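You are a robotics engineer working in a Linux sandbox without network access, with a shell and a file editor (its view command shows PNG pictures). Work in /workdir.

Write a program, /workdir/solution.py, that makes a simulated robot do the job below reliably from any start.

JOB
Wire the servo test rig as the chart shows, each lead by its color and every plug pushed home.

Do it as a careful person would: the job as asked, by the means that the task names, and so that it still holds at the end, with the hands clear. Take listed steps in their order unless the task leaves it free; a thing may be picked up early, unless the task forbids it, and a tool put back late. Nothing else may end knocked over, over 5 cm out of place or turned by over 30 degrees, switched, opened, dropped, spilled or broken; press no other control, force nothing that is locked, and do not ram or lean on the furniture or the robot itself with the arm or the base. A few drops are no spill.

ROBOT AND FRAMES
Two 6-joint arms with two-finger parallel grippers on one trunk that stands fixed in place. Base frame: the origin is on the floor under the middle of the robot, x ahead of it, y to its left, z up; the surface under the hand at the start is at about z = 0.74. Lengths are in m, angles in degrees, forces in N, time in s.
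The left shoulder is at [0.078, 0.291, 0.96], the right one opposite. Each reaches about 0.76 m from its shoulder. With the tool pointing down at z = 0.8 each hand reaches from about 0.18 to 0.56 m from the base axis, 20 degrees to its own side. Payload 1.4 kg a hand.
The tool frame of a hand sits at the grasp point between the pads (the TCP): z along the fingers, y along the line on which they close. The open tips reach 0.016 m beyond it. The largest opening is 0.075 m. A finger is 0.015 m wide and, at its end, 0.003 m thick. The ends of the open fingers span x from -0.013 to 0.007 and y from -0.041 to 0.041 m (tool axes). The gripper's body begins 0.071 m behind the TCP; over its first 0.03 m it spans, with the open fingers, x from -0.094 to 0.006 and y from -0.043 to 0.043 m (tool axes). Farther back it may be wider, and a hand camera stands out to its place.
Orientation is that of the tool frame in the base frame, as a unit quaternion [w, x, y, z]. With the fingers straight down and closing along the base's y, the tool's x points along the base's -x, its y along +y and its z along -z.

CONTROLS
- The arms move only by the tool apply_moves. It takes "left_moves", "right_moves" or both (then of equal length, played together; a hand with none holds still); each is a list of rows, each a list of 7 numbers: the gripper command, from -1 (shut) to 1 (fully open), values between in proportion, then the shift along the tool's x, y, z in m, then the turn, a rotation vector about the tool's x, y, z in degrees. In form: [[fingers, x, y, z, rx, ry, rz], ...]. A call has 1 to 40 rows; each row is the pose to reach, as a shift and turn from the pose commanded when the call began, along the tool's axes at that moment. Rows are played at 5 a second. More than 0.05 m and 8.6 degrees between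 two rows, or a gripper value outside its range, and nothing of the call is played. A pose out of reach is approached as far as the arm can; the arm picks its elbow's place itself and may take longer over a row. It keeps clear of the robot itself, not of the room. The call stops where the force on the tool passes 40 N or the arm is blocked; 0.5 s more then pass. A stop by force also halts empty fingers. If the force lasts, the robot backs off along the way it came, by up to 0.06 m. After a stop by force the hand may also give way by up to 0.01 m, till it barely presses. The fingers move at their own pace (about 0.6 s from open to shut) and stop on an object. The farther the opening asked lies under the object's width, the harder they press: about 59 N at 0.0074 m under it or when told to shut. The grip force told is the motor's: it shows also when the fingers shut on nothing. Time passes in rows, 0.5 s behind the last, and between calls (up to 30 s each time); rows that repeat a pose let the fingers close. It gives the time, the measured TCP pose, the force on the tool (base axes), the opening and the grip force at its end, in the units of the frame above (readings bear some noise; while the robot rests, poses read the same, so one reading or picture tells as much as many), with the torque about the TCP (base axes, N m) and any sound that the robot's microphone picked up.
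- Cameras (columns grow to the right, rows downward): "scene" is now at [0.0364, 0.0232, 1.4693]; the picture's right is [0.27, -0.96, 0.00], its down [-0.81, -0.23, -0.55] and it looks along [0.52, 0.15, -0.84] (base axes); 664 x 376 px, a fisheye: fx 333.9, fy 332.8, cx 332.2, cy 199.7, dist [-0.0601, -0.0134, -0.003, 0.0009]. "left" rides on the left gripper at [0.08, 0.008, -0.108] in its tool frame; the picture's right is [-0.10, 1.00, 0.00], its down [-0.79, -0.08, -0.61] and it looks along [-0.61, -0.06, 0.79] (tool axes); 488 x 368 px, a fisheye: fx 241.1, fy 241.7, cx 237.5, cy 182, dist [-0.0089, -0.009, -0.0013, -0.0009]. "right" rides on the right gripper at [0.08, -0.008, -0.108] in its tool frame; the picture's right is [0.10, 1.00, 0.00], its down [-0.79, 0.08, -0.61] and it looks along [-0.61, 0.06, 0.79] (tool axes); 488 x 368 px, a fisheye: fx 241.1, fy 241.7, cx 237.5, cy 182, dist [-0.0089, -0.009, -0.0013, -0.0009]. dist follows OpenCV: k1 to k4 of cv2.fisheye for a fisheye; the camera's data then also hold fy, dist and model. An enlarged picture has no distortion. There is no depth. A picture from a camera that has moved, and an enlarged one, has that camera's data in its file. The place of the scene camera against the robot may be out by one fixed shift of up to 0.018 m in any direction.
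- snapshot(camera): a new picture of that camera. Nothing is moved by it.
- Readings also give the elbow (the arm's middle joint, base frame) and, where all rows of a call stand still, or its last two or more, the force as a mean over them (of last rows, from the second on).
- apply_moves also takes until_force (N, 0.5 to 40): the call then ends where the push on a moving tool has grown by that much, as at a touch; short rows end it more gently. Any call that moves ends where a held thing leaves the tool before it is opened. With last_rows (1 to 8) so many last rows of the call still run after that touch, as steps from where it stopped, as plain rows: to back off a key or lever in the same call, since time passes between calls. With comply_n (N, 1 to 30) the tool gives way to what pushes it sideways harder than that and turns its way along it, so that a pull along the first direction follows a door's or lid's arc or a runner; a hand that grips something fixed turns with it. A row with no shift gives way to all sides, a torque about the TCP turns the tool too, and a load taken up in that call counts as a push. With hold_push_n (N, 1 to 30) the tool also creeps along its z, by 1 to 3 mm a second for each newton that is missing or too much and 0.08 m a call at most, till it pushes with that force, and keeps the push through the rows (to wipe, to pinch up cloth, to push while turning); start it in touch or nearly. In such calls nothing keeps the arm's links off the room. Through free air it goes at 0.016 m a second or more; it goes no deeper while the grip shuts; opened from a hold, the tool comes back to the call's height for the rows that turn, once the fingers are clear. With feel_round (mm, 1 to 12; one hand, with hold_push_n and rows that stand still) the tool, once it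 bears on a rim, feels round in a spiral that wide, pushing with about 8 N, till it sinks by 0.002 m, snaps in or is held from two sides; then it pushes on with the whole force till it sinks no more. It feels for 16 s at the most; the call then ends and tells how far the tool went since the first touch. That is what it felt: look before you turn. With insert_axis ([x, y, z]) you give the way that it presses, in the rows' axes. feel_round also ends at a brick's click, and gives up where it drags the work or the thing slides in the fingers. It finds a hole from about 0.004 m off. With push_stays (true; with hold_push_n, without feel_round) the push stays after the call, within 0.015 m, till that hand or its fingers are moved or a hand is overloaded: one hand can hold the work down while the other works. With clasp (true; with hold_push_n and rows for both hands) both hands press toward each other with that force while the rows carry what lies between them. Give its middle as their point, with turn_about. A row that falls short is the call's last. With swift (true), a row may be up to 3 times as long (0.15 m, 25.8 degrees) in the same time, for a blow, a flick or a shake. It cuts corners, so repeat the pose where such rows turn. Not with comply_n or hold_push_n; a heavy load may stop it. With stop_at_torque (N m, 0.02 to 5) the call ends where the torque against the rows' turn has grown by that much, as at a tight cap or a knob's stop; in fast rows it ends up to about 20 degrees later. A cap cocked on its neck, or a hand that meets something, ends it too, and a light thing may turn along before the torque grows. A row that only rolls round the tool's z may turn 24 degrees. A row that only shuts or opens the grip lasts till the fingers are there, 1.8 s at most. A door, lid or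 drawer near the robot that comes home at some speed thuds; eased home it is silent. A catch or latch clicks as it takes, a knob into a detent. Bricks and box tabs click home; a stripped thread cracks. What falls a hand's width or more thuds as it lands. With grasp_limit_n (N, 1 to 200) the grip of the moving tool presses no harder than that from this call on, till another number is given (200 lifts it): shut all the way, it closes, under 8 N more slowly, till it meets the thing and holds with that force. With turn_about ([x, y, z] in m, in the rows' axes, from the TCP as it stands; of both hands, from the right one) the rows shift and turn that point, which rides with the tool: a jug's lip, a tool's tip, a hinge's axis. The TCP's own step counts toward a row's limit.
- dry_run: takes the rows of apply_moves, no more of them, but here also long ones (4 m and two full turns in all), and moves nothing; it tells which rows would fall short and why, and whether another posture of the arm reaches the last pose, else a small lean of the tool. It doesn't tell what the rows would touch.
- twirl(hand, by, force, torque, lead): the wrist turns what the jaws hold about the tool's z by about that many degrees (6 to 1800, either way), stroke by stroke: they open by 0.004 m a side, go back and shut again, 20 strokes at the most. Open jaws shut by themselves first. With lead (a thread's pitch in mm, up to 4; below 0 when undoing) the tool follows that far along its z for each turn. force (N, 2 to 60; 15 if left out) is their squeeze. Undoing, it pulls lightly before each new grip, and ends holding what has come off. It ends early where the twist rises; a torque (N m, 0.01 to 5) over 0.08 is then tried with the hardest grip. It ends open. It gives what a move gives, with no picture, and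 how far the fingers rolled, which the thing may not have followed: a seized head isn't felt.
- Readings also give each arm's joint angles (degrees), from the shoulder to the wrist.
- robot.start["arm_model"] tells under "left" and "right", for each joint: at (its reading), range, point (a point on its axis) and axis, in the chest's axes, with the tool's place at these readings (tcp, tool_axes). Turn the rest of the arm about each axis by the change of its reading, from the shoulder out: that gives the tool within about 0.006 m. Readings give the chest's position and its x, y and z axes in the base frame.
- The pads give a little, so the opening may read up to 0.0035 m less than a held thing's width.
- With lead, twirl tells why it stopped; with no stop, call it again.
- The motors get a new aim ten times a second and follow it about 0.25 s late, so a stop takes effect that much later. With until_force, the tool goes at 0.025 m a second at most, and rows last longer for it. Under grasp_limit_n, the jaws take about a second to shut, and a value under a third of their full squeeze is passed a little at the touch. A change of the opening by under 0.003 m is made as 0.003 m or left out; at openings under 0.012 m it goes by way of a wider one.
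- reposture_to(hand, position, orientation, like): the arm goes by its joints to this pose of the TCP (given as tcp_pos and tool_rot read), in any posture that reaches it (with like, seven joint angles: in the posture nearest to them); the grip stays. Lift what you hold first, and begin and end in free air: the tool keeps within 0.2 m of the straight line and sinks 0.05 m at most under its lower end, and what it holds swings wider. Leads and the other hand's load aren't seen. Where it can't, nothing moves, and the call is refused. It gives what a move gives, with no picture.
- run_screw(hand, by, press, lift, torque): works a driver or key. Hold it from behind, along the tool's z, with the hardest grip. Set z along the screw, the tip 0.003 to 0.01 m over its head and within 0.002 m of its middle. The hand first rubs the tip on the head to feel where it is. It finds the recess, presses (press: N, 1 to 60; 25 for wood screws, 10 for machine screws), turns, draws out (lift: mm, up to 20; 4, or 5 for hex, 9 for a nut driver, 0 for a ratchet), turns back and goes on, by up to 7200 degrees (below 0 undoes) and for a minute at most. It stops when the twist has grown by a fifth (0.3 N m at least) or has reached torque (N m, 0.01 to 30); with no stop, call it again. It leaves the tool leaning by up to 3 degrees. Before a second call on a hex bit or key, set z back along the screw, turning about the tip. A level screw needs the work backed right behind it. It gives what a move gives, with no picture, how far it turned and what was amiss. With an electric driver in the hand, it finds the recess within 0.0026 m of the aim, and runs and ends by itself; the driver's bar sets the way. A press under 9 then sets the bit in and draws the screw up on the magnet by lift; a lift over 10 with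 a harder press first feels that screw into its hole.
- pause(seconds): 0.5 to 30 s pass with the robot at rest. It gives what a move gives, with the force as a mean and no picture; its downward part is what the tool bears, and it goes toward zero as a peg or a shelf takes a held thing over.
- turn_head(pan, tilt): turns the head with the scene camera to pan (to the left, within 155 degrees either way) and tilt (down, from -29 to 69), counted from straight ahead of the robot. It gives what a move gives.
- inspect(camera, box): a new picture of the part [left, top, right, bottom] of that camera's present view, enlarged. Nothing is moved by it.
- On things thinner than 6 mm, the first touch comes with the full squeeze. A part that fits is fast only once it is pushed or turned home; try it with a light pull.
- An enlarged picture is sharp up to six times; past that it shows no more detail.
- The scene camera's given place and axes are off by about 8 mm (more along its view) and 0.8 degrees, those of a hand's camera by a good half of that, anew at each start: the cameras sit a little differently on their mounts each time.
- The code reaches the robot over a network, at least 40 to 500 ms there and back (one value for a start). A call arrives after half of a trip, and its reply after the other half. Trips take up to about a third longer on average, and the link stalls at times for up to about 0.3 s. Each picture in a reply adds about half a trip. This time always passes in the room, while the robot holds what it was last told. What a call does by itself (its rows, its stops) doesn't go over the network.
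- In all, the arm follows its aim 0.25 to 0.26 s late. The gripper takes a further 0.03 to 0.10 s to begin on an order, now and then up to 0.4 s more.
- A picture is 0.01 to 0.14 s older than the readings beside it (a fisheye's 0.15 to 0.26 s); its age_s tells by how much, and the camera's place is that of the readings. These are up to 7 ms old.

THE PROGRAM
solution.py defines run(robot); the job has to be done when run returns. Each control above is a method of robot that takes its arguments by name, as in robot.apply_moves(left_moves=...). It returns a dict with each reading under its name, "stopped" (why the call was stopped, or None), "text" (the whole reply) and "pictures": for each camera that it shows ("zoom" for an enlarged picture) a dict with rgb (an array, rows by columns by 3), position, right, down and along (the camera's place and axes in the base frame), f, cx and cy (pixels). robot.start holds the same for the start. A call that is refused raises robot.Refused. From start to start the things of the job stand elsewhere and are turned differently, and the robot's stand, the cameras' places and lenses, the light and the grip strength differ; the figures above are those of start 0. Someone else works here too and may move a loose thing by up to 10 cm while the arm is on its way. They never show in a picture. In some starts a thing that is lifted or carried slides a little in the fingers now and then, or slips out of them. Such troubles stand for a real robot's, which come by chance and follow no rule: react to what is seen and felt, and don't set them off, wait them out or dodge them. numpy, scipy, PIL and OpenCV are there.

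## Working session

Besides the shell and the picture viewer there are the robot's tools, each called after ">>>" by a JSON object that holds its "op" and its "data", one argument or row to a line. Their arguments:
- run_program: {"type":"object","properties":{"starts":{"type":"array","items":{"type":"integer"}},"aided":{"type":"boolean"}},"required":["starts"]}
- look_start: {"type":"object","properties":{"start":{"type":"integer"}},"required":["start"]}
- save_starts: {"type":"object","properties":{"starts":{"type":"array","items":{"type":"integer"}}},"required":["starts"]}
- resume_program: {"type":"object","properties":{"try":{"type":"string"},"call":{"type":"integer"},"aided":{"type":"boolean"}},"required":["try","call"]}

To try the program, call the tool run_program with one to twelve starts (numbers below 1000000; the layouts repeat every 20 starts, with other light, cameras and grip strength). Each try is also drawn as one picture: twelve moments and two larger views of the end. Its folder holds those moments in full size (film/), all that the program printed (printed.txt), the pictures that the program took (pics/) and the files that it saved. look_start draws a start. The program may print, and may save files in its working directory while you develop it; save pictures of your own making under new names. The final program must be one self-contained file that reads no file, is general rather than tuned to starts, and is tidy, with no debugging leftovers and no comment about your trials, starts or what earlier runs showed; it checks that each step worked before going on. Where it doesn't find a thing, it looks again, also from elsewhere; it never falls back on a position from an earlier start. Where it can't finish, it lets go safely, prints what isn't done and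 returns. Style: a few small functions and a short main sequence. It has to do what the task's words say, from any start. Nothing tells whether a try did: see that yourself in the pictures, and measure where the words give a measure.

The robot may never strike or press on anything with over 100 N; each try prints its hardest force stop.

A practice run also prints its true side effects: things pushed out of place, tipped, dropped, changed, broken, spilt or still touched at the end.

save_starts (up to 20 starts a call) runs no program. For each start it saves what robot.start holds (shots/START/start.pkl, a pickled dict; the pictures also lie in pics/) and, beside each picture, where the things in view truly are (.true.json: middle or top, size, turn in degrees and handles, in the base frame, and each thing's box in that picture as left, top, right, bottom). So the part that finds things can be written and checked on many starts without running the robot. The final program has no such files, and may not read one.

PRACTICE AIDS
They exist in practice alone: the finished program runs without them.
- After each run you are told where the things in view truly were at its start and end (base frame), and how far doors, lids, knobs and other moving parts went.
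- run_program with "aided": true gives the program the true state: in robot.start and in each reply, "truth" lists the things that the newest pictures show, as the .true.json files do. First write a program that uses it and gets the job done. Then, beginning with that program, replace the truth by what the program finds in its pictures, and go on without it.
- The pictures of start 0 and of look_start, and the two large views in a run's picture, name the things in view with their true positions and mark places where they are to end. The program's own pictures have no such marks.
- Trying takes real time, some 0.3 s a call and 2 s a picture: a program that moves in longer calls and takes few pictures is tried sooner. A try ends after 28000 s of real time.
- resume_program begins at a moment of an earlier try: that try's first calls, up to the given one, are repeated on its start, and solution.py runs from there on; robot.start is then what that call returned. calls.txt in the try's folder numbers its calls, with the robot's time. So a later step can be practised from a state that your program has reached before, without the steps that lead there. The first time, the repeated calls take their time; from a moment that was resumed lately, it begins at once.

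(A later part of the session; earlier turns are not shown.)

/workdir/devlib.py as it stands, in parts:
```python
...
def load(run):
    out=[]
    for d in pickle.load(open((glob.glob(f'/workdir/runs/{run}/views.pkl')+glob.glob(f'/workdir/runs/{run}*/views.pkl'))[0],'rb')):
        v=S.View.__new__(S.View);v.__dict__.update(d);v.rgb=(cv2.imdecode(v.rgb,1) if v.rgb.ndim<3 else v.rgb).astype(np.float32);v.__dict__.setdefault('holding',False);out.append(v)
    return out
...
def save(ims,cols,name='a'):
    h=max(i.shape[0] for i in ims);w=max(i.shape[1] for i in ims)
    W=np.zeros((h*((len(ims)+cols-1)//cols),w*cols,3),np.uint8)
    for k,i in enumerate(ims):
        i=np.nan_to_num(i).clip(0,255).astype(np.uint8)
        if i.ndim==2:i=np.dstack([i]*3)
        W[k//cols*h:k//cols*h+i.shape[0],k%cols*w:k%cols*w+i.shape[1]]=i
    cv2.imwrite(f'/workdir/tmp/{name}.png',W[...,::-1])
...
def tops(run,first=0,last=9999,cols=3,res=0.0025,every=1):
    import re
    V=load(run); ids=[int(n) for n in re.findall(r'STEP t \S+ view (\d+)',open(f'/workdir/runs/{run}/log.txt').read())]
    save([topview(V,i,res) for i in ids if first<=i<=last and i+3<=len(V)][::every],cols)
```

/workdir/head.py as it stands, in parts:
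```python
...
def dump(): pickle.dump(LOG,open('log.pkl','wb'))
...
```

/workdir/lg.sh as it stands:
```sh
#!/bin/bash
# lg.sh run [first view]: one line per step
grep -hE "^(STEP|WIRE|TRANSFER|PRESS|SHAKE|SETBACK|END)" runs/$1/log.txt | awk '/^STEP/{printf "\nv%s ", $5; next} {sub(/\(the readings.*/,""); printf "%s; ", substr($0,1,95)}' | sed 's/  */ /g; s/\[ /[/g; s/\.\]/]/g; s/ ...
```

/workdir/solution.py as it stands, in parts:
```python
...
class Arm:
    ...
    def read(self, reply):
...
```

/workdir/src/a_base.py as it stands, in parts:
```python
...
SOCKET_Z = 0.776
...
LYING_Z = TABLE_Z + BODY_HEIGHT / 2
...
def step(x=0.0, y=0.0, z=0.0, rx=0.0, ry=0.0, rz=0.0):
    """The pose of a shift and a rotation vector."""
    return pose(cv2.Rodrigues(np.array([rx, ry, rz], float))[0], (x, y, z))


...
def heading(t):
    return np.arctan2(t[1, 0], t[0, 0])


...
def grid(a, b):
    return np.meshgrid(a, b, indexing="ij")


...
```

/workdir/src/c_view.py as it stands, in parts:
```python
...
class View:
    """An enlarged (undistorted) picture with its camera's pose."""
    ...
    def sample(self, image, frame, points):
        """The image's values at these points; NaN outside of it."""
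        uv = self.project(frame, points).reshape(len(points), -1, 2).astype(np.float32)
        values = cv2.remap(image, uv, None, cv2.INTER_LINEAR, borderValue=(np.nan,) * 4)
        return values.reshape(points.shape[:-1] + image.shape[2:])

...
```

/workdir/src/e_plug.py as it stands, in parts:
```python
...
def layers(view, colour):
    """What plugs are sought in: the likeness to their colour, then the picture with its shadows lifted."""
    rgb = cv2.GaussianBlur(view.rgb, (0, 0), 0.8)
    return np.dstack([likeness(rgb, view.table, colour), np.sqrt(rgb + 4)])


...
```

>>> {"op": "run_program", "data": {
  "starts": [20,22,26,28,33,34,37,38,39,52],
  "aided": true
}}

```text
start 20: the program ran to its end; ended at 1452 s after 823 calls; force stops 0; side effects: none; picture: runs/026_start20/film.png
truly, at the start (base frame, m): red lead middle [0.355, 0.222, 0.748]; red plug middle [0.423, 0.296, 0.747], turned -60.0 degrees; red plug middle [0.457, 0.238, 0.747], turned -60.0 degrees; orange lead middle [0.37, -0.027, 0.743]; orange plug middle [0.468, 0.011, 0.747], turned -88.0 degrees; orange plug middle [0.47, -0.057, 0.747], turned -88.0 degrees; white lead middle [0.321, -0.261, 0.743]; white plug middle [0.419, -0.229, 0.747], turned -91.0 degrees; white plug middle [0.418, -0.297, 0.747], turned -91.0 degrees; blue lead middle [0.247, 0.269, 0.743]; blue plug middle [0.335, 0.328, 0.747], turned -75.0 degrees; blue plug middle [0.352, 0.262, 0.747], turned -75.0 degrees; green lead middle [0.305, -0.17, 0.743]; green plug middle [0.401, -0.125, 0.747], turned -84.0 degrees; green plug middle [0.408, -0.193, 0.747], turned -84.0 degrees; yellow lead middle [0.3, 0.074, 0.743]
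truly, at the end (base frame, m): red lead middle [0.41, 0.359, 0.763]; red plug middle [0.505, 0.39, 0.776], turned -90.0 degrees; red plug middle [0.505, 0.319, 0.776], turned -89.0 degrees; orange lead middle [0.415, 0.188, 0.758]; orange plug middle [0.505, 0.271, 0.776], turned -90.0 degrees; orange plug middle [0.505, 0.105, 0.776], turned -90.0 degrees; white lead middle [0.412, 0.123, 0.759]; white plug middle [0.504, 0.19, 0.776], turned -90.0 degrees; white plug middle [0.504, 0.055, 0.776], turned -90.0 degrees; blue lead middle [0.409, -0.025, 0.759]; blue plug middle [0.506, 0.005, 0.776], turned -90.0 degrees; blue plug middle [0.506, -0.066, 0.776], turned -90.0 degrees; green lead middle [0.409, -0.143, 0.759]; green plug middle [0.506, -0.114, 0.776], turned -90.0 degrees; green plug middle [0.506, -0.176, 0.776], turned -90.0 degrees; yellow lead middle [0.408, -0.261, 0.759]
All twelve plugs have snapped home and are seen in their sockets.

start 22: the program ran to its end; ended at 1518 s after 779 calls; force stops 0; side effects: none; picture: runs/026_start22/film.png
truly, at the start (base frame, m): red lead middle [0.378, 0.316, 0.743]; red plug middle [0.476, 0.353, 0.747], turned -88.0 degrees; red plug middle [0.478, 0.285, 0.747], turned -88.0 degrees; orange lead middle [0.29, -0.027, 0.743]; orange plug middle [0.391, 0.001, 0.747], turned -93.0 degrees; orange plug middle [0.387, -0.067, 0.747], turned -93.0 degrees; white lead middle [0.226, -0.208, 0.742]; white plug middle [0.318, -0.159, 0.747], turned -81.0 degrees; white plug middle [0.328, -0.227, 0.747], turned -81.0 degrees; blue lead middle [0.258, 0.387, 0.743]; blue plug middle [0.364, 0.382, 0.747], turned -112.0 degrees; blue plug middle [0.339, 0.319, 0.747], turned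 -111.0 degrees; green lead middle [0.365, -0.165, 0.743]; green plug middle [0.459, -0.13, 0.747], turned -79.0 degrees; green plug middle [0.471, -0.197, 0.747], turned -80.0 degrees; yellow lead middle [0.361, 0.173, 0.743]
truly, at the end (base frame, m): red lead middle [0.408, 0.357, 0.758]; red plug middle [0.505, 0.39, 0.776], turned -90.0 degrees; red plug middle [0.505, 0.319, 0.776], turned -90.0 degrees; orange lead middle [0.415, 0.188, 0.758]; orange plug middle [0.505, 0.271, 0.776], turned -90.0 degrees; orange plug middle [0.505, 0.105, 0.776], turned -90.0 degrees; white lead middle [0.412, 0.119, 0.759]; white plug middle [0.504, 0.19, 0.776], turned -90.0 degrees; white plug middle [0.504, 0.055, 0.776], turned -90.0 degrees; blue lead middle [0.408, -0.031, 0.76]; blue plug middle [0.506, 0.005, 0.776], turned -90.0 degrees; blue plug middle [0.506, -0.066, 0.776], turned -90.0 degrees; green lead middle [0.41, -0.127, 0.759]; green plug middle [0.506, -0.114, 0.776], turned -90.0 degrees; green plug middle [0.506, -0.176, 0.776], turned -90.0 degrees; yellow lead middle [0.408, -0.258, 0.759]
All twelve plugs have snapped home and are seen in their sockets.

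start 26: the program ran to its end; ended at 1687 s after 880 calls; force stops 0; side effects: none; picture: runs/026_start26/film.png
truly, at the start (base frame, m): red lead middle [0.359, 0.278, 0.743]; red plug middle [0.446, 0.337, 0.747], turned -75.0 degrees; red plug middle [0.464, 0.271, 0.747], turned -75.0 degrees; orange lead middle [0.315, 0.084, 0.743]; orange plug middle [0.418, 0.068, 0.747], turned -118.0 degrees; orange plug middle [0.387, 0.008, 0.747], turned -118.0 degrees; white lead middle [0.253, -0.183, 0.744]; white plug middle [0.355, -0.176, 0.747], turned -105.0 degrees; white plug middle [0.34, -0.241, 0.747], turned -103.0 degrees; blue lead middle [0.248, 0.392, 0.743]; blue plug middle [0.336, 0.451, 0.747], turned -75.0 degrees; blue plug middle [0.354, 0.386, 0.747], turned -75.0 degrees; green lead middle [0.248, -0.104, 0.744]; green plug middle [0.334, -0.042, 0.747], turned -74.0 degrees; green plug middle [0.353, -0.108, 0.747], turned -73.0 degrees; yellow lead middle [0.313, 0.194, 0.743]
truly, at the end (base frame, m): red lead middle [0.408, 0.407, 0.758]; red plug middle [0.505, 0.44, 0.775], turned -90.0 degrees; red plug middle [0.505, 0.369, 0.776], turned -90.0 degrees; orange lead middle [0.415, 0.238, 0.757]; orange plug middle [0.505, 0.321, 0.775], turned -89.0 degrees; orange plug middle [0.505, 0.155, 0.776], turned -90.0 degrees; white lead middle [0.423, 0.172, 0.761]; white plug middle [0.505, 0.105, 0.776], turned -90.0 degrees; white plug middle [0.504, 0.24, 0.776], turned -90.0 degrees; blue lead middle [0.408, 0.015, 0.759]; blue plug middle [0.506, 0.055, 0.776], turned -90.0 degrees; blue plug middle [0.506, -0.016, 0.776], turned -90.0 degrees; green lead middle [0.414, -0.083, 0.756]; green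 plug middle [0.506, -0.064, 0.776], turned -90.0 degrees; green plug middle [0.506, -0.126, 0.776], turned -90.0 degrees; yellow lead middle [0.408, -0.211, 0.759]
All twelve plugs have snapped home and are seen in their sockets.

start 28: the program ran to its end; ended at 1468 s after 833 calls; force stops 0; side effects: none; picture: runs/026_start28/film.png
truly, at the start (base frame, m): red lead middle [0.274, 0.306, 0.743]; red plug middle [0.349, 0.383, 0.747], turned -60.0 degrees; red plug middle [0.373, 0.322, 0.747], turned -62.0 degrees; orange lead middle [0.379, 0.117, 0.743]; orange plug middle [0.463, 0.186, 0.747], turned -79.0 degrees; orange plug middle [0.476, 0.119, 0.747], turned -79.0 degrees; white lead middle [0.298, -0.258, 0.743]; white plug middle [0.364, -0.179, 0.747], turned -59.0 degrees; white plug middle [0.399, -0.237, 0.747], turned -59.0 degrees; blue lead middle [0.356, 0.431, 0.743]; blue plug middle [0.438, 0.494, 0.747], turned -67.0 degrees; blue plug middle [0.465, 0.432, 0.747], turned -67.0 degrees; green lead middle [0.263, -0.041, 0.743]; green plug middle [0.364, -0.009, 0.747], turned -91.0 degrees; green plug middle [0.363, -0.077, 0.747], turned -91.0 degrees; yellow lead middle [0.285, 0.202, 0.743]
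truly, at the end (base frame, m): red lead middle [0.408, 0.459, 0.758]; red plug middle [0.504, 0.49, 0.776], turned -90.0 degrees; red plug middle [0.505, 0.419, 0.776], turned -90.0 degrees; orange lead middle [0.417, 0.28, 0.758]; orange plug middle [0.504, 0.371, 0.776], turned -89.0 degrees; orange plug middle [0.505, 0.205, 0.776], turned -90.0 degrees; white lead middle [0.412, 0.224, 0.759]; white plug middle [0.504, 0.29, 0.776], turned -90.0 degrees; white plug middle [0.504, 0.155, 0.776], turned -90.0 degrees; blue lead middle [0.408, 0.071, 0.759]; blue plug middle [0.506, 0.105, 0.776], turned -90.0 degrees; blue plug middle [0.506, 0.034, 0.776], turned -90.0 degrees; green lead middle [0.409, -0.045, 0.759]; green plug middle [0.506, -0.014, 0.776], turned -90.0 degrees; green plug middle [0.507, -0.076, 0.776], turned -90.0 degrees; yellow lead middle [0.408, -0.159, 0.759]
All twelve plugs have snapped home and are seen in their sockets.

start 33: the program ran to its end; ended at 1711 s after 797 calls; force stops 0; side effects: none; picture: runs/026_start33/film.png
truly, at the start (base frame, m): red lead middle [0.248, 0.172, 0.743]; red plug middle [0.341, 0.221, 0.747], turned -81.0 degrees; red plug middle [0.351, 0.153, 0.747], turned -81.0 degrees; orange lead middle [0.377, -0.13, 0.743]; orange plug middle [0.474, -0.092, 0.747], turned -87.0 degrees; orange plug middle [0.478, -0.16, 0.747], turned -87.0 degrees; white lead middle [0.35, -0.332, 0.743]; white plug middle [0.453, -0.339, 0.747], turned -113.0 degrees; white plug middle [0.426, -0.402, 0.747], turned -113.0 degrees; blue lead middle [0.265, 0.32, 0.743]; blue plug middle [0.37, 0.334, 0.747], turned -101.0 degrees; blue plug middle [0.357, 0.267, 0.747], turned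 -101.0 degrees; green lead middle [0.281, -0.214, 0.743]; green plug middle [0.359, -0.144, 0.747], turned -67.0 degrees; green plug middle [0.386, -0.207, 0.747], turned -67.0 degrees; yellow lead middle [0.36, 0.092, 0.743]
truly, at the end (base frame, m): red lead middle [0.408, 0.307, 0.758]; red plug middle [0.505, 0.34, 0.776], turned -90.0 degrees; red plug middle [0.505, 0.269, 0.776], turned -90.0 degrees; orange lead middle [0.415, 0.137, 0.757]; orange plug middle [0.504, 0.221, 0.775], turned -89.0 degrees; orange plug middle [0.505, 0.055, 0.776], turned -90.0 degrees; white lead middle [0.412, 0.072, 0.759]; white plug middle [0.505, 0.14, 0.776], turned -90.0 degrees; white plug middle [0.504, 0.007, 0.776], turned -94.0 degrees; blue lead middle [0.409, -0.076, 0.759]; blue plug middle [0.506, -0.045, 0.776], turned -90.0 degrees; blue plug middle [0.506, -0.116, 0.776], turned -89.0 degrees; green lead middle [0.444, -0.155, 0.771]; green plug middle [0.506, -0.163, 0.776], turned -92.0 degrees; green plug middle [0.506, -0.226, 0.776], turned -91.0 degrees; yellow lead middle [0.408, -0.308, 0.759]
All twelve plugs have snapped home and are seen in their sockets.

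start 34: the program ran to its end; ended at 2704 s after 1529 calls; force stops 0; side effects: none; picture: runs/026_start34/film.png
truly, at the start (base frame, m): red lead middle [0.363, 0.221, 0.745]; red plug middle [0.467, 0.235, 0.747], turned -105.0 degrees; red plug middle [0.45, 0.17, 0.747], turned -105.0 degrees; orange lead middle [0.322, -0.135, 0.743]; orange plug middle [0.405, -0.074, 0.747], turned -72.0 degrees; orange plug middle [0.427, -0.138, 0.747], turned -73.0 degrees; white lead middle [0.329, -0.353, 0.743]; white plug middle [0.424, -0.314, 0.747], turned -87.0 degrees; white plug middle [0.428, -0.382, 0.747], turned -87.0 degrees; blue lead middle [0.255, 0.241, 0.743]; blue plug middle [0.355, 0.275, 0.747], turned -90.0 degrees; blue plug middle [0.355, 0.207, 0.747], turned -90.0 degrees; green lead middle [0.309, -0.217, 0.743]; green plug middle [0.409, -0.181, 0.747], turned -88.0 degrees; green plug middle [0.409, -0.249, 0.747], turned -90.0 degrees; yellow lead middle [0.305, 0.12, 0.743]
truly, at the end (base frame, m): red lead middle [0.397, -0.083, 0.753]; red plug middle [0.433, -0.196, 0.747], turned 40.0 degrees; red plug middle [0.462, -0.121, 0.751], turned -30.0 degrees; orange lead middle [0.361, 0.137, 0.743]; orange plug middle [0.495, 0.138, 0.747], turned -96.0 degrees; orange plug middle [0.379, 0.036, 0.747], turned -132.0 degrees; white lead middle [0.33, -0.45, 0.743]; white plug middle [0.427, -0.418, 0.747], turned -91.0 degrees; white plug middle [0.428, -0.494, 0.747], turned -99.0 degrees; blue lead middle [0.472, 0.189, 0.748]; blue plug middle [0.425, 0.055, 0.748], turned 154.0 degrees; blue plug middle [0.431, 0.174, 0.747], turned -172.0 degrees; green lead middle [0.434, -0.241, 0.765];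 green plug middle [0.506, -0.164, 0.776], turned -89.0 degrees; green plug middle [0.507, -0.226, 0.776], turned -90.0 degrees; yellow lead middle [0.449, -0.188, 0.772]
Not done: no red plug is home in socket 1 from the left
Not done: no red plug is home in socket 2 from the left
Not done: no orange plug is home in socket 3 from the left
Not done: no white plug is home in socket 4 from the left
Not done: no orange plug is home in socket 5 from the left
Not done: no white plug is home in socket 6 from the left
Not done: no blue plug is home in socket 7 from the left
Not done: no blue plug is home in socket 8 from the left
Not done: no yellow plug is home in socket 11 from the left
Not done: no yellow plug is home in socket 12 from the left

start 37: the program ran to its end; ended at 1931 s after 989 calls; force stops 0; side effects: none; picture: runs/026_start37/film.png
truly, at the start (base frame, m): red lead middle [0.301, 0.32, 0.743]; red plug middle [0.397, 0.362, 0.747], turned -85.0 degrees; red plug middle [0.402, 0.294, 0.747], turned -85.0 degrees; orange lead middle [0.246, -0.009, 0.744]; orange plug middle [0.331, 0.057, 0.747], turned -69.0 degrees; orange plug middle [0.347, -0.007, 0.747], turned -68.0 degrees; white lead middle [0.253, -0.236, 0.743]; white plug middle [0.356, -0.228, 0.747], turned -104.0 degrees; white plug middle [0.339, -0.294, 0.747], turned -104.0 degrees; blue lead middle [0.308, 0.445, 0.743]; blue plug middle [0.393, 0.509, 0.747], turned -72.0 degrees; blue plug middle [0.414, 0.444, 0.747], turned -72.0 degrees; green lead middle [0.242, -0.076, 0.744]; green plug middle [0.342, -0.073, 0.747], turned -106.0 degrees; green plug middle [0.337, -0.118, 0.747], turned -99.0 degrees; yellow lead middle [0.311, 0.179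, 0.743]
truly, at the end (base frame, m): red lead middle [0.358, 0.408, 0.758]; red plug middle [0.455, 0.44, 0.776], turned -90.0 degrees; red plug middle [0.455, 0.369, 0.776], turned -90.0 degrees; orange lead middle [0.365, 0.237, 0.762]; orange plug middle [0.455, 0.155, 0.776], turned 90.0 degrees; orange plug middle [0.455, 0.321, 0.776], turned 91.0 degrees; white lead middle [0.362, 0.174, 0.76]; white plug middle [0.454, 0.24, 0.776], turned -90.0 degrees; white plug middle [0.454, 0.105, 0.776], turned -90.0 degrees; blue lead middle [0.359, 0.015, 0.759]; blue plug middle [0.456, 0.055, 0.776], turned -90.0 degrees; blue plug middle [0.456, -0.016, 0.776], turned -90.0 degrees; green lead middle [0.37, -0.096, 0.756]; green plug middle [0.456, -0.125, 0.776], turned -91.0 degrees; green plug middle [0.456, -0.064, 0.776], turned -90.0 degrees; yellow lead middle [0.358, -0.211, 0.759]
All twelve plugs have snapped home and are seen in their sockets.

start 38: the program ran to its end; ended at 1439 s after 764 calls; force stops 0; side effects: none; picture: runs/026_start38/film.png
truly, at the start (base frame, m): red lead middle [0.344, 0.354, 0.743]; red plug middle [0.43, 0.413, 0.747], turned -75.0 degrees; red plug middle [0.448, 0.348, 0.747], turned -75.0 degrees; orange lead middle [0.338, 0.085, 0.744]; orange plug middle [0.43, 0.107, 0.747], turned -100.0 degrees; orange plug middle [0.442, 0.048, 0.747], turned -95.0 degrees; white lead middle [0.361, -0.207, 0.743]; white plug middle [0.463, -0.193, 0.747], turned -101.0 degrees; white plug middle [0.45, -0.26, 0.747], turned -101.0 degrees; blue lead middle [0.315, 0.531, 0.743]; blue plug middle [0.419, 0.552, 0.747], turned -97.0 degrees; blue plug middle [0.41, 0.485, 0.747], turned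 -97.0 degrees; green lead middle [0.338, -0.032, 0.743]; green plug middle [0.434, 0.01, 0.747], turned -85.0 degrees; green plug middle [0.44, -0.058, 0.747], turned -85.0 degrees; yellow lead middle [0.328, 0.158, 0.744]
truly, at the end (base frame, m): red lead middle [0.408, 0.459, 0.759]; red plug middle [0.505, 0.49, 0.776], turned -90.0 degrees; red plug middle [0.505, 0.419, 0.776], turned -90.0 degrees; orange lead middle [0.431, 0.288, 0.763]; orange plug middle [0.505, 0.371, 0.776], turned 91.0 degrees; orange plug middle [0.505, 0.205, 0.776], turned 90.0 degrees; white lead middle [0.412, 0.223, 0.758]; white plug middle [0.505, 0.29, 0.776], turned -90.0 degrees; white plug middle [0.504, 0.155, 0.776], turned -90.0 degrees; blue lead middle [0.409, 0.064, 0.759]; blue plug middle [0.507, 0.105, 0.776], turned -90.0 degrees; blue plug middle [0.506, 0.034, 0.776], turned -90.0 degrees; green lead middle [0.409, -0.045, 0.759]; green plug middle [0.506, -0.014, 0.776], turned -90.0 degrees; green plug middle [0.506, -0.076, 0.776], turned -90.0 degrees; yellow lead middle [0.408, -0.161, 0.759]
All twelve plugs have snapped home and are seen in their sockets.

start 39: the program ran to its end; ended at 1562 s after 777 calls; force stops 0; side effects: none; picture: runs/026_start39/film.png
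truly, at the start (base frame, m): red lead middle [0.293, 0.328, 0.745]; red plug middle [0.39, 0.31, 0.747], turned -122.0 degrees; red plug middle [0.368, 0.25, 0.747], turned -117.0 degrees; orange lead middle [0.332, 0.01, 0.743]; orange plug middle [0.425, 0.035, 0.747], turned -84.0 degrees; orange plug middle [0.432, -0.033, 0.747], turned -84.0 degrees; white lead middle [0.32, -0.301, 0.743]; white plug middle [0.387, -0.222, 0.747], turned -59.0 degrees; white plug middle [0.422, -0.28, 0.747], turned -59.0 degrees; blue lead middle [0.327, 0.404, 0.744]; blue plug middle [0.427, 0.448, 0.747], turned -85.0 degrees; blue plug middle [0.428, 0.38, 0.747], turned -84.0 degrees; green lead middle [0.249, -0.114, 0.743]; green plug middle [0.32, -0.036, 0.747], turned -60.0 degrees; green plug middle [0.353, -0.095, 0.747], turned -60.0 degrees; yellow lead middle [0.309, 0.158, 0.743]
truly, at the end (base frame, m): red lead middle [0.409, 0.411, 0.758]; red plug middle [0.505, 0.44, 0.776], turned -90.0 degrees; red plug middle [0.505, 0.369, 0.776], turned -90.0 degrees; orange lead middle [0.417, 0.247, 0.758]; orange plug middle [0.505, 0.321, 0.775], turned -90.0 degrees; orange plug middle [0.505, 0.155, 0.776], turned -90.0 degrees; white lead middle [0.412, 0.173, 0.758]; white plug middle [0.504, 0.24, 0.776], turned -90.0 degrees; white plug middle [0.504, 0.105, 0.776], turned -90.0 degrees; blue lead middle [0.408, 0.017, 0.759]; blue plug middle [0.506, 0.054, 0.776], turned -88.0 degrees; blue plug middle [0.506, -0.016, 0.776], turned -90.0 degrees; green lead middle [0.409, -0.095, 0.759]; green plug middle [0.506, -0.064, 0.776], turned -90.0 degrees; green plug middle [0.506, -0.126, 0.776], turned -90.0 degrees; yellow lead middle [0.408,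 -0.206, 0.759]
All twelve plugs have snapped home and are seen in their sockets.

start 52: the program ran to its end; ended at 1593 s after 857 calls; force stops 0; side effects: none; picture: runs/026_start52/film.png
truly, at the start (base frame, m): red lead middle [0.302, 0.373, 0.743]; red plug middle [0.404, 0.35, 0.747], turned -121.0 degrees; red plug middle [0.368, 0.292, 0.747], turned -121.0 degrees; orange lead middle [0.293, 0.042, 0.743]; orange plug middle [0.375, 0.106, 0.747], turned -71.0 degrees; orange plug middle [0.397, 0.042, 0.747], turned -71.0 degrees; white lead middle [0.287, -0.12, 0.745]; white plug middle [0.397, -0.154, 0.747], turned -124.0 degrees; white plug middle [0.328, -0.21, 0.747], turned -128.0 degrees; blue lead middle [0.3, 0.484, 0.743]; blue plug middle [0.405, 0.492, 0.747], turned -105.0 degrees; blue plug middle [0.388, 0.426, 0.747], turned -104.0 degrees; green lead middle [0.29, -0.091, 0.744]; green plug middle [0.368, -0.019, 0.747], turned -61.0 degrees; green plug middle [0.386, -0.067, 0.747], turned -56.0 degrees; yellow lead middle [0.243, 0.176, 0.743]
truly, at the end (base frame, m): red lead middle [0.358, 0.459, 0.759]; red plug middle [0.455, 0.49, 0.776], turned -90.0 degrees; red plug middle [0.455, 0.419, 0.776], turned -90.0 degrees; orange lead middle [0.365, 0.289, 0.757]; orange plug middle [0.454, 0.371, 0.775], turned -90.0 degrees; orange plug middle [0.455, 0.205, 0.776], turned -90.0 degrees; white lead middle [0.362, 0.224, 0.758]; white plug middle [0.454, 0.29, 0.776], turned -90.0 degrees; white plug middle [0.454, 0.155, 0.776], turned -90.0 degrees; blue lead middle [0.359, 0.064, 0.759]; blue plug middle [0.456, 0.105, 0.776], turned -90.0 degrees; blue plug middle [0.456, 0.034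, 0.776], turned -89.0 degrees; green lead middle [0.359, -0.04, 0.759]; green plug middle [0.457, -0.014, 0.776], turned -90.0 degrees; green plug middle [0.456, -0.076, 0.776], turned -90.0 degrees; yellow lead middle [0.358, -0.16, 0.759]
All twelve plugs have snapped home and are seen in their sockets.
```

```bash
cd /workdir; cp -r src old/src7; for s in 20 22 26 28 33 37 38 39 52; do echo "== $s: $(grep -c ^STEP runs/026_start$s/log.txt) steps"; ./lg.sh 026_start$s | grep -E '!!|PRESS|SHAKE'; done; ./lg.sh 026_start34
```

```text
== 20: 19 steps
v43 W green [-82 -263] >9 right b15 0; !! the fingers do not get round the green plug; 
v207 W blue [-98 -137] >7 right b27 0; !! the fingers do not get round the blue plug; 
== 22: 20 steps
v82 W yellow [-94 44] >11 right b0 0.09; !! has slid in the fingers; 
v150 W blue [-98 -101] >7 right b27 0; !! the fingers do not get round the blue plug; 
== 26: 23 steps
v50 W green [-43 -161] >9 right b21 0; !! does not sit right in the fingers; 
v56 !! no hand can move the green plug; 
v59 PRESS green 8 right; 
v209 T white [-89 -476] >[-155 60] 0 right 0 -0.06; !! the fingers do not get round the white plug; 
== 28: 22 steps
v100 W yellow [-141 19] >11 right b13 0.06; !! out of reach; 
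v107 W yellow [-140 24] >11 right b13 0.06; !! out of reach; 
== 33: 19 steps
== 37: 25 steps
v42 W green [-104 -250] >8 right b31 0.16; !! does not meet the plate; 
v55 W green [-66 -166] >8 right b31 -0.12; !! has slid in the fingers; 
v72 W green [-104 -163] >8 right b31 0.12; !! has moved; 
v206 T orange [-118 -224] >[-95 220] -1 left 1 -0.12; !! the fingers do not get round the orange plug; 
== 38: 20 steps
v88 W yellow [-94 20] >11 right b14 0.06; !! the fingers do not get round the yellow plug; 
== 39: 19 steps
v89 W yellow [-119 10] >11 right b6 0.06; !! does not meet the plate; 
== 52: 22 steps
v17 T white [-62 -299] >[-95 -420] -1 right 0 0; !! the fingers do not get round the white plug; 
v24 T white [-63 -305] >[-95 -420] -1 right 0 0; !! the fingers do not get round the white plug; 
v31 T white [-58 -303] >[-95 -420] -1 right 0 0; !! the fingers do not get round the white plug; 

v11 T white [-92 -379] >[-95 -500] 2 right 0 0; 
v18 T white [-90 -319] >[-95 -420] 2 right 0 0; 
v24 W green [-114 -179] >8 right b18 0; 
v41 W green [-83 -269] >9 right b11 0; 
v54 W red [-54 237] >0 left b7 0; 
v67 W red [-71 175] >1 left b-2 0; 
v80 W yellow [-147 45] >11 right b-3 0.06; 
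v94 W yellow [-92 -231] >10 right b5 0; 
v126 W orange [-95 -134] >2 left b-8 0.2; !! out of reach; 
v133 W orange [-96 -132] >2 left b-8 0.2; 
v148 PRESS orange 2 left; !! has slid in the fingers; 
v157 W orange [-120 298] >2 left b-8 0.2; 
v171 PRESS orange 2 left; 
v185 PRESS orange 2 left; 
v199 PRESS orange 2 left; 
v213 PRESS orange 2 left; 
v227 PRESS orange 2 left; 
v242 PRESS orange 2 left; 
v258 PRESS orange 2 left; 
v272 PRESS orange 2 left; !! has slid in the fingers; 
v281 W orange [-108 223] >2 left b-8 -0.2; !! has slid in the fingers; 
v289 SHAKE orange [-140.33 47.92] >[-140 -20] left; !! the orange cable is not in the fingers; 
v292 SHAKE orange [-144.73 42.73] >[-140 -20] left; !! the orange cable is not in the fingers; 
v295 SHAKE orange [-89.41 210.59] >[-140 -40] left; !! the orange cable is not in the fingers; 
v298 SHAKE orange [-251.09 185.45] >[-140 -20] left; !! out of reach; 
v301 W blue [-156 273] >6 left b-36 -0.12; !! has slipped out; 
v311 W yellow [-144 36] >11 right b-3 0; !! does not sit right in the fingers; 
v318 PRESS yellow 10 right; 
v332 W yellow [-144 36] >11 right b-3 0; !! does not sit right in the fingers; 
v338 PRESS yellow 10 right; 
v352 W yellow [-143 36] >11 right b-3 0; !! does not sit right in the fingers; 
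v359 PRESS yellow 10 right; 
v373 W yellow [-143 36] >11 right b-3 0; !! does not sit right in the fingers; 
v379 PRESS yellow 10 right; 
v393 PRESS green 8 right; 
v409 PRESS green 9 right; 
v423 W yellow [-39 -332] >11 right b-3 0.16; !! stopped in row 8 (right hand): the held thing left the tool; the commanded pose ; 
v430 T yellow [-45 -241] >[-125 -80] -55 right 2 0; !! is not where it was; END t 2704.1; 
```

```bash
cd /workdir && ./py -c "
from devlib import *
tops('026_start34',0,9999,3,0.0028)" && ./py -c "
import cv2; print(cv2.imread('/workdir/tmp/a.png').shape)"
```

```text
(1820, 1329, 3)
```

```bash
cd /workdir && ./py -c "
from devlib import *
tops('026_start34',0,312,3,0.0028)"
```

```text
(no output)
```

View /workdir/tmp/a.png

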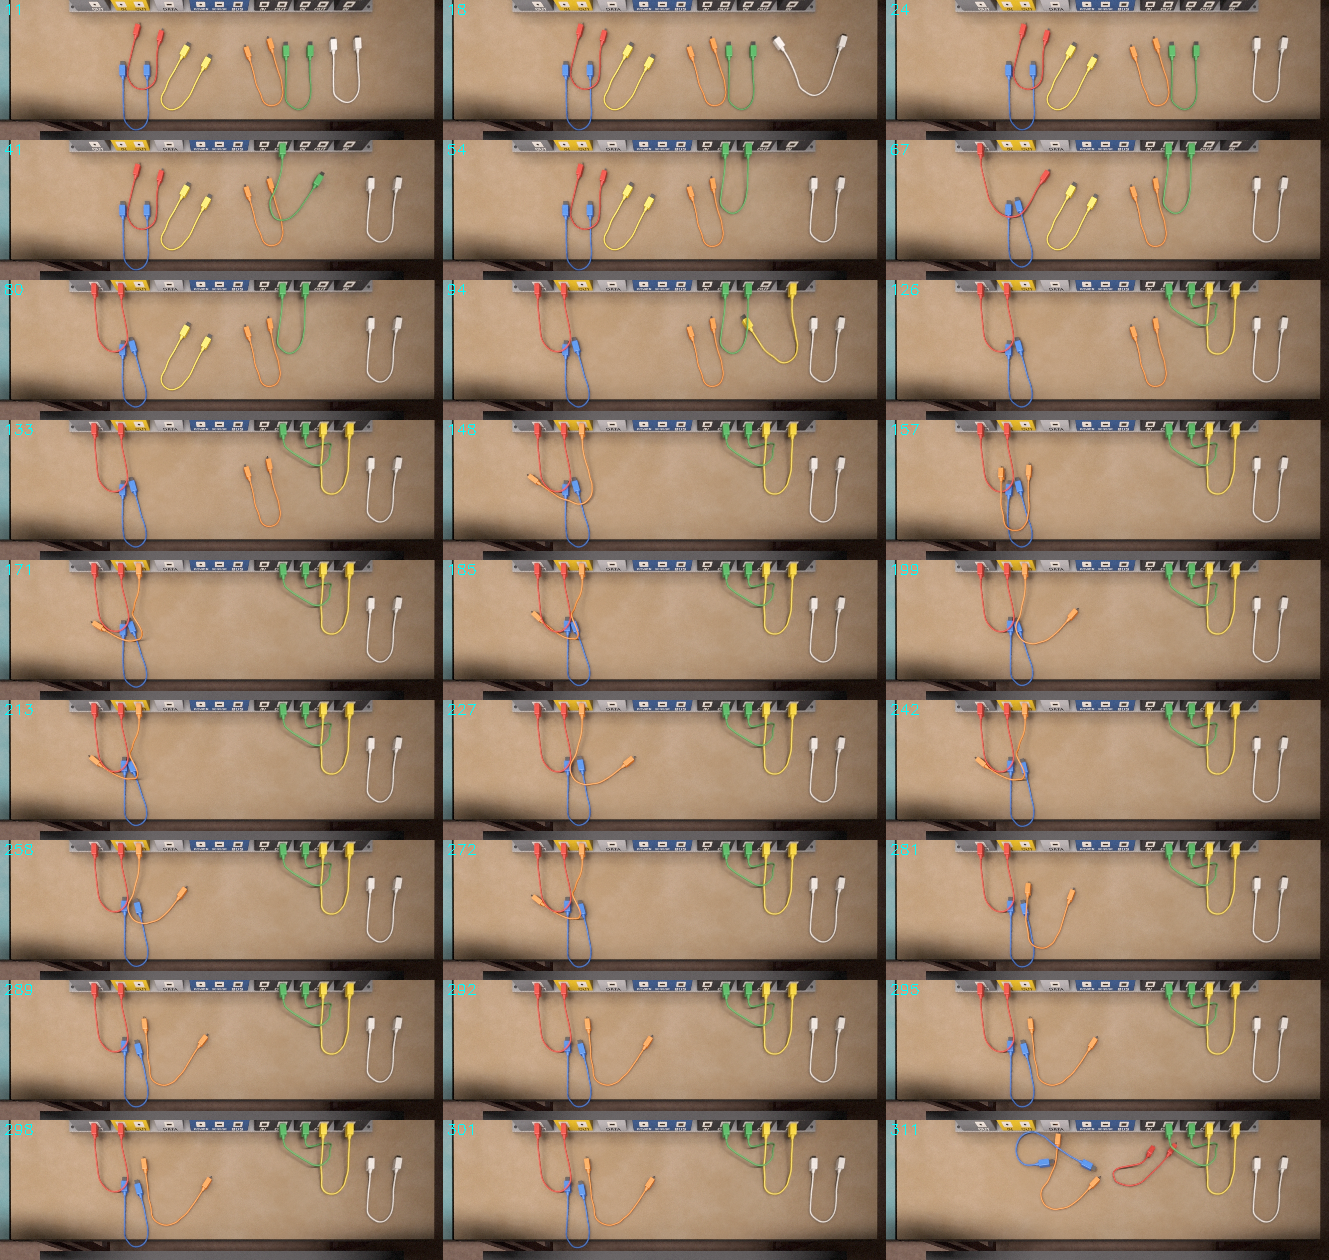

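```bash
cd /workdir && grep -E "^STEP|^   orange seats" runs/026_start34/log.txt | awk '/^STEP/{printf "v%s ",$5;next}{print}' | head -30 | cut -c1-200; sed -n '/view 301 /,/view 311 /p' runs/026_start34/log.txt | cut -c1-260
```

```text
v11    orange seats [(0.26, -13), (0.18, 1)] [(0.83, -95, -135, 21)]
v18    orange seats [(0.26, -13), (0.18, 1)] [(0.83, -95, -135, 21)]
v24    orange seats [(0.27, -13), (0.18, 1)] [(0.84, -95, -135, 21)]
v41    orange seats [(0.26, -13), (0.18, 1)] [(0.84, -94, -135, 17)]
v54    orange seats [(0.25, -13), (0.18, 1)] [(0.84, -95, -134, 13)]
v67    orange seats [(0.21, -13), (0.18, 1)] [(0.83, -95, -134, 14)]
v80    orange seats [(0.22, -13), (0.18, 1)] [(0.84, -95, -134, 14)]
v94    orange seats [(0.22, -13), (0.18, 1)] [(0.84, -95, -134, 14)]
v126    orange seats [(0.21, -13), (0.18, 1)] [(0.84, -95, -134, 13)]
v133    orange seats [(0.21, -13), (0.18, 1)] [(0.84, -96, -132, 13)]
v148    orange seats [(0.73, -3), (0.18, 1)] []
v157    orange seats [(0.21, -13), (0.18, 1)] [(0.71, -120, 298, 2)]
v171    orange seats [(0.75, -3), (0.19, 1)] []
v185    orange seats [(0.72, -3), (0.17, 1)] []
v199    orange seats [(0.72, -3), (0.18, 1)] []
v213    orange seats [(0.75, -2), (0.17, 1)] []
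v227    orange seats [(0.74, -2), (0.18, 1)] []
v242    orange seats [(0.75, -3), (0.18, 1)] []
v258    orange seats [(0.75, -2), (0.18, 1)] []
v272    orange seats [(0.73, -3), (0.18, 1)] []
v281    orange seats [(0.22, -13), (0.18, 1)] [(0.77, -108, 223, -2)]
v289    orange seats [(0.22, -13), (0.19, 1)] []
v292    orange seats [(0.22, -13), (0.18, 1)] []
v295    orange seats [(0.21, -13), (0.18, 1)] []
v298    orange seats [(0.22, -13), (0.19, 1)] []
v301    orange seats [(0.22, -13), (0.19, 1)] []
v311    orange seats [(0.3, 2), (0.19, 1)] []
v318    orange seats [(0.3, 2), (0.18, 1)] []
v332    orange seats [(0.3, 2), (0.18, 1)] []
v338    orange seats [(0.3, 2), (0.19, 1)] []
STEP t 1912.8 view 301 wired [0, 1, 8, 9, 10, 11]
   red seats [(0.98, -2), (0.95, -3)] []
   orange seats [(0.22, -13), (0.19, 1)] []
   white seats [(0.23, -7), (0.32, 2)] [(0.9, -92, -492, -9), (0.88, -93, -416, 2)]
   blue seats [(0.19, -11), (0.19, 2)] [(0.98, -166, 231, 13), (0.88, -156, 273, 6)]
   green seats [(0.95, -3), (0.97, -2)] []
   yellow seats [(0.75, -3), (0.7, -3)] [(0.7, -145, 41, -32), (0.66, -93, 216, 6)]
WIRE blue [-156.  273.] -> 6 left bearing -36 -0.12
   find0.02 #304 blue score 0.92 share 0.89 [363.67 282.15 745.87] [ 0.19 -0.58] 2.2
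   find0.10 #304 blue score 0.93 share 0.89 [363.94 282.21 745.42] [ 0.7  -2.43] 2.3
   chosen #304 blue score 0.89 share 0.00 [363.67 282.15 745.87] [ 0.19 -0.58] 2.2
   find0.02 #305 blue score 0.53 share 0.59 [368.71 280.25 744.02] [-0.14 -0.16] 3.2
   pick miss 0 [-7.1   5.14  3.74  0.69 -0.12 -0.28]
   find0.02 #306 blue score 0.65 share 0.76 [362.9  273.01 746.67] [-0.4   2.59] -4.8
   pick miss 1 [ 4.19  7.87 -3.72  0.08 -2.72  8.1 ]
   find0.02 #307 blue score 0.60 share 0.93 [363.65 271.44 746.01] [-0.24 -0.18] -4.3
   pick miss 3 [-1.93  3.64 -0.58 -0.03  2.9  -0.82]
   find0.02 #308 blue score 0.61 share 0.87 [364.55 271.26 745.4 ] [-0.25 -0.76] -2.0
   pick miss 4 [-0.27  2.77 -0.26  0.15  0.63 -1.64]
   width 0.0162
   truth [367. 263. 747.] -7.0 90 believed [365.2  275.29 745.41]
   !! left 1954.0 ['heard: pop, pop']
   LAND left [-95.  -42.5] aside -120 heading -15
   laid [425.69 -35.3  753.3 ]
SETBACK blue the blue plug has slipped out
STEP t 1983.4 view 311 wired [0, 1, 8, 9, 10, 11]
```

```bash
cd /workdir && ./py -c "
from devlib import *
V=load('026_start34')
ims=[]
for i in (199,200,281):
    v=V[i]; print(v.table, v.rgb.shape)
    ims.append(v.rgb); ims.append(255*layers(v,'orange')[...,0])
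ims=[cv2.resize(i,(500,500)) for i in ims]
save(ims,4)
"
```

```text
[148.6  117.1   87.66] (664, 664, 3)
[148.6  117.1   87.66] (664, 664, 3)
[148.6  117.1   87.66] (664, 664, 3)
```

View /workdir/tmp/a.png

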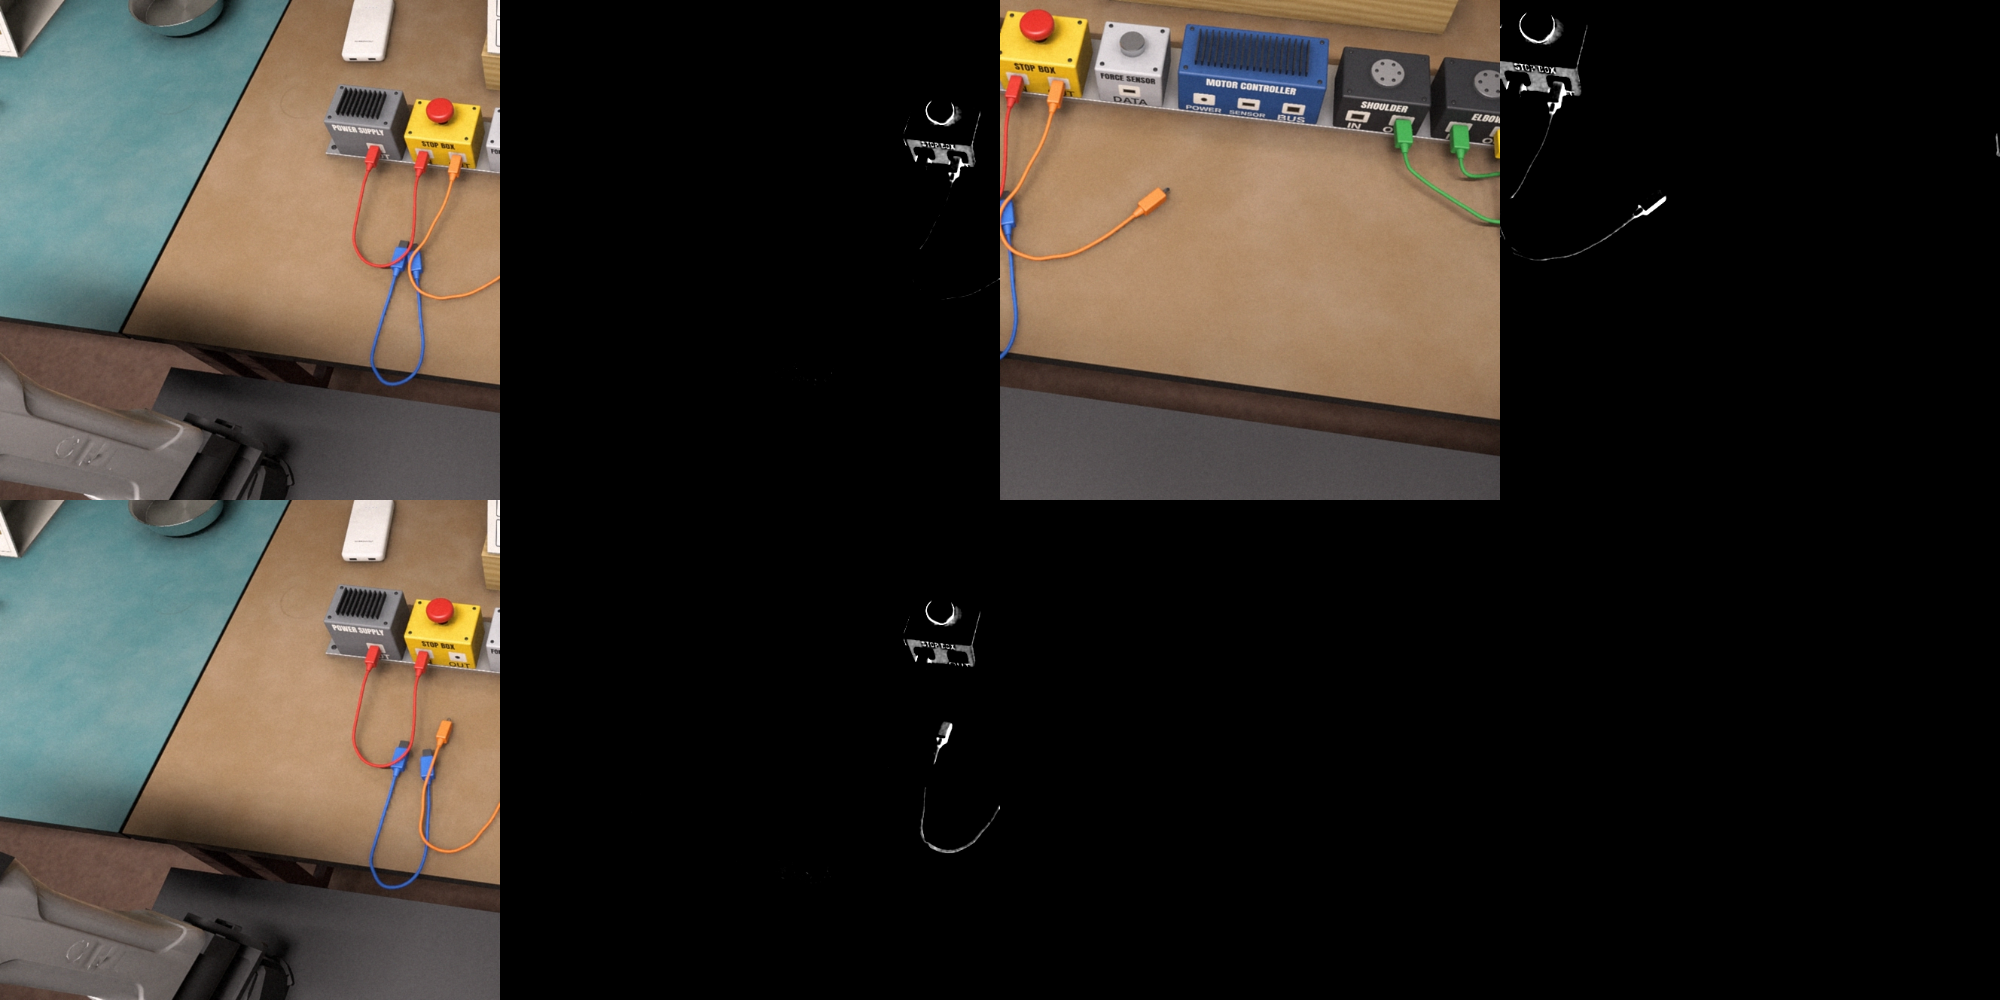

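```bash
cd /workdir && cat > tmp/col.py <<'EOF'
from devlib import *
import re,os
rows=[]
for d in sorted(glob.glob('/workdir/runs/02[0136]_start*')):
    run=os.path.basename(d)
    try: L=open(d+'/log.txt').read(); V=pickle.load(open(d+'/views.pkl','rb'))
    except Exception as e: continue
    blocks=re.split(r'STEP t \S+ view ',L)[1:]
    if not blocks: continue
    got={}
    for b in blocks[:1]:
        i=int(b.split()[0])
        views=[]
        for dd in V[i:i+3]:
            v=View.__new__(View); v.__dict__.update(dd); v.rgb=cv2.imdecode(v.rgb,1).astype(np.float32); views.append(v)
        for c,rest in re.findall(r'\n   (\w+) seats \[.*?\] (\[.*\])',b)[:6]:
            for sc,x,y,h in eval(rest)[:2]:
                P=views[0].rig@step(x/1000,y/1000,LYING_Z-SOCKET_Z,rz=np.radians(h-np.degrees(heading(views[0].rig))))
                X,Y=grid(np.linspace(-0.01,0.01,9),np.linspace(-0.003,0.003,5))
                for v in views:
                    px=v.sample(v.rgb,P,np.dstack([X,Y,0*X+0.007]))
                    if np.isfinite(px).all(): got.setdefault(c,[]).append(np.median(px.reshape(-1,3),0))
    rows.append((run,views[0].table,{c:np.median(g,0) for c,g in got.items()}))
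pickle.dump(rows,open('/workdir/tmp/cols.pkl','wb'))
for run,t,g in rows:
    print(run[:3]+run[9:].rjust(3),t.round().astype(int),*[c[0]+str(g[c].round().astype(int)).replace('  ',' ') for c in ('red','orange','yellow','white') if c in g])
EOF
./py tmp/col.py
```

```text
020  0 [121  95  68] r[200 54 44] o[227 114 30] y[238 196 36] w[207 198 182]
020  1 [129 105  77] r[215 62 52] o[236 130 40] y[243 217 62] w[217 215 204]
020  2 [109  84  60] r[172 45 35] o[199 97 27] y[204 162 25] w[188 178 163]
020  3 [115  94  69] r[186 54 45] o[210 110 30] y[219 186 31] w[186 183 171]
020  4 [101  85  64] r[168 52 44] o[203 109 34] y[210 182 32] w[175 178 169]
020  5 [133 104  75] r[220 62 51] o[247 131 42] y[250 211 46] w[219 209 193]
020  6 [113  88  65] r[173 45 38] o[200 100 30] y[207 168 30] w[196 186 177]
020  7 [134 106  74] r[205 58 45] o[222 128 50] y[224 205 71] w[213 207 191]
021 10 [112  89  65] r[194 54 46] o[219 113 30] y[226 188 31] w[198 191 178]
021 11 [140 113  80] r[219 63 50] o[247 141 50] y[249 219 57] w[231 226 206]
021 12 [99 85 67] r[180 54 49] o[206 110 37] y[215 187 41] w[193 198 198]
021 13 [115  91  66] r[195 57 48] o[216 109 27] y[229 189 30] w[190 182 169]
021  8 [116  87  59] r[189 50 39] o[211 105 25] y[216 177 38] w[188 174 154]
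021  9 [141 107  74] r[225 62 48] o[248 128 37] y[254 214 56] w[230 215 192]
023 14 [125 100  72] r[208 59 47] o[233 126 37] y[240 209 53] w[215 210 195]
023 15 [114  94  71] r[188 55 47] o[218 116 36] y[224 192 35] w[180 180 171]
023 16 [132 108  77] r[204 59 48] o[234 124 34] y[241 205 33] w[196 194 177]
023 17 [114  94  71] r[201 58 50] o[229 122 42] y[236 200 39] w[219 217 208]
023 18 [157 113  74] r[243 61 45] o[254 133 40] y[254 215 57] w[237 206 175]
023 19 [132 105  75] r[209 60 49] o[240 121 33] y[250 205 35] w[212 204 185]
023 24 [114  98  77] r[190 60 54] o[231 126 43] y[239 208 41] w[198 202 200]
023 30 [135 109  83] r[206 60 53] o[230 122 36] y[239 202 39] w[221 217 211]
023 31 [130 105  77] r[205 58 47] o[235 129 43] y[237 206 46] w[217 213 199]
023 32 [103  82  60] r[182 51 42] o[210 106 31] y[217 179 33] w[187 180 169]
026 20 [107  86  63] r[172 48 39] o[196 100 27] y[208 174 31] w[179 176 165]
026 22 [114  95  73] r[195 57 48] o[222 122 39] y[227 200 37] w[212 217 212]
026 26 [136 107  78] r[217 60 48] o[252 128 38] y[254 212 37] w[228 217 202]
026 28 [133 106  80] r[201 59 51] o[226 119 35] y[234 198 44] w[207 201 191]
026 33 [122 101  74] r[192 59 51] o[215 112 30] y[226 191 33] w[205 203 191]
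026 34 [149 117  88] r[244 74 64] o[253 153 71] y[253 239 109] w[246 235 228]
026 37 [117  93  65] r[225 64 50] o[255 133 42] y[255 218 39] w[226 216 196]
026 38 [120  99  71] r[186 53 43] o[213 111 30] y[222 187 30] w[180 180 164]
026 39 [136 110  76] r[208 61 49] o[229 125 37] y[235 207 53] w[210 205 184]
026 52 [107  85  60] r[194 54 44] o[220 114 32] y[228 191 36] w[208 200 183]
```

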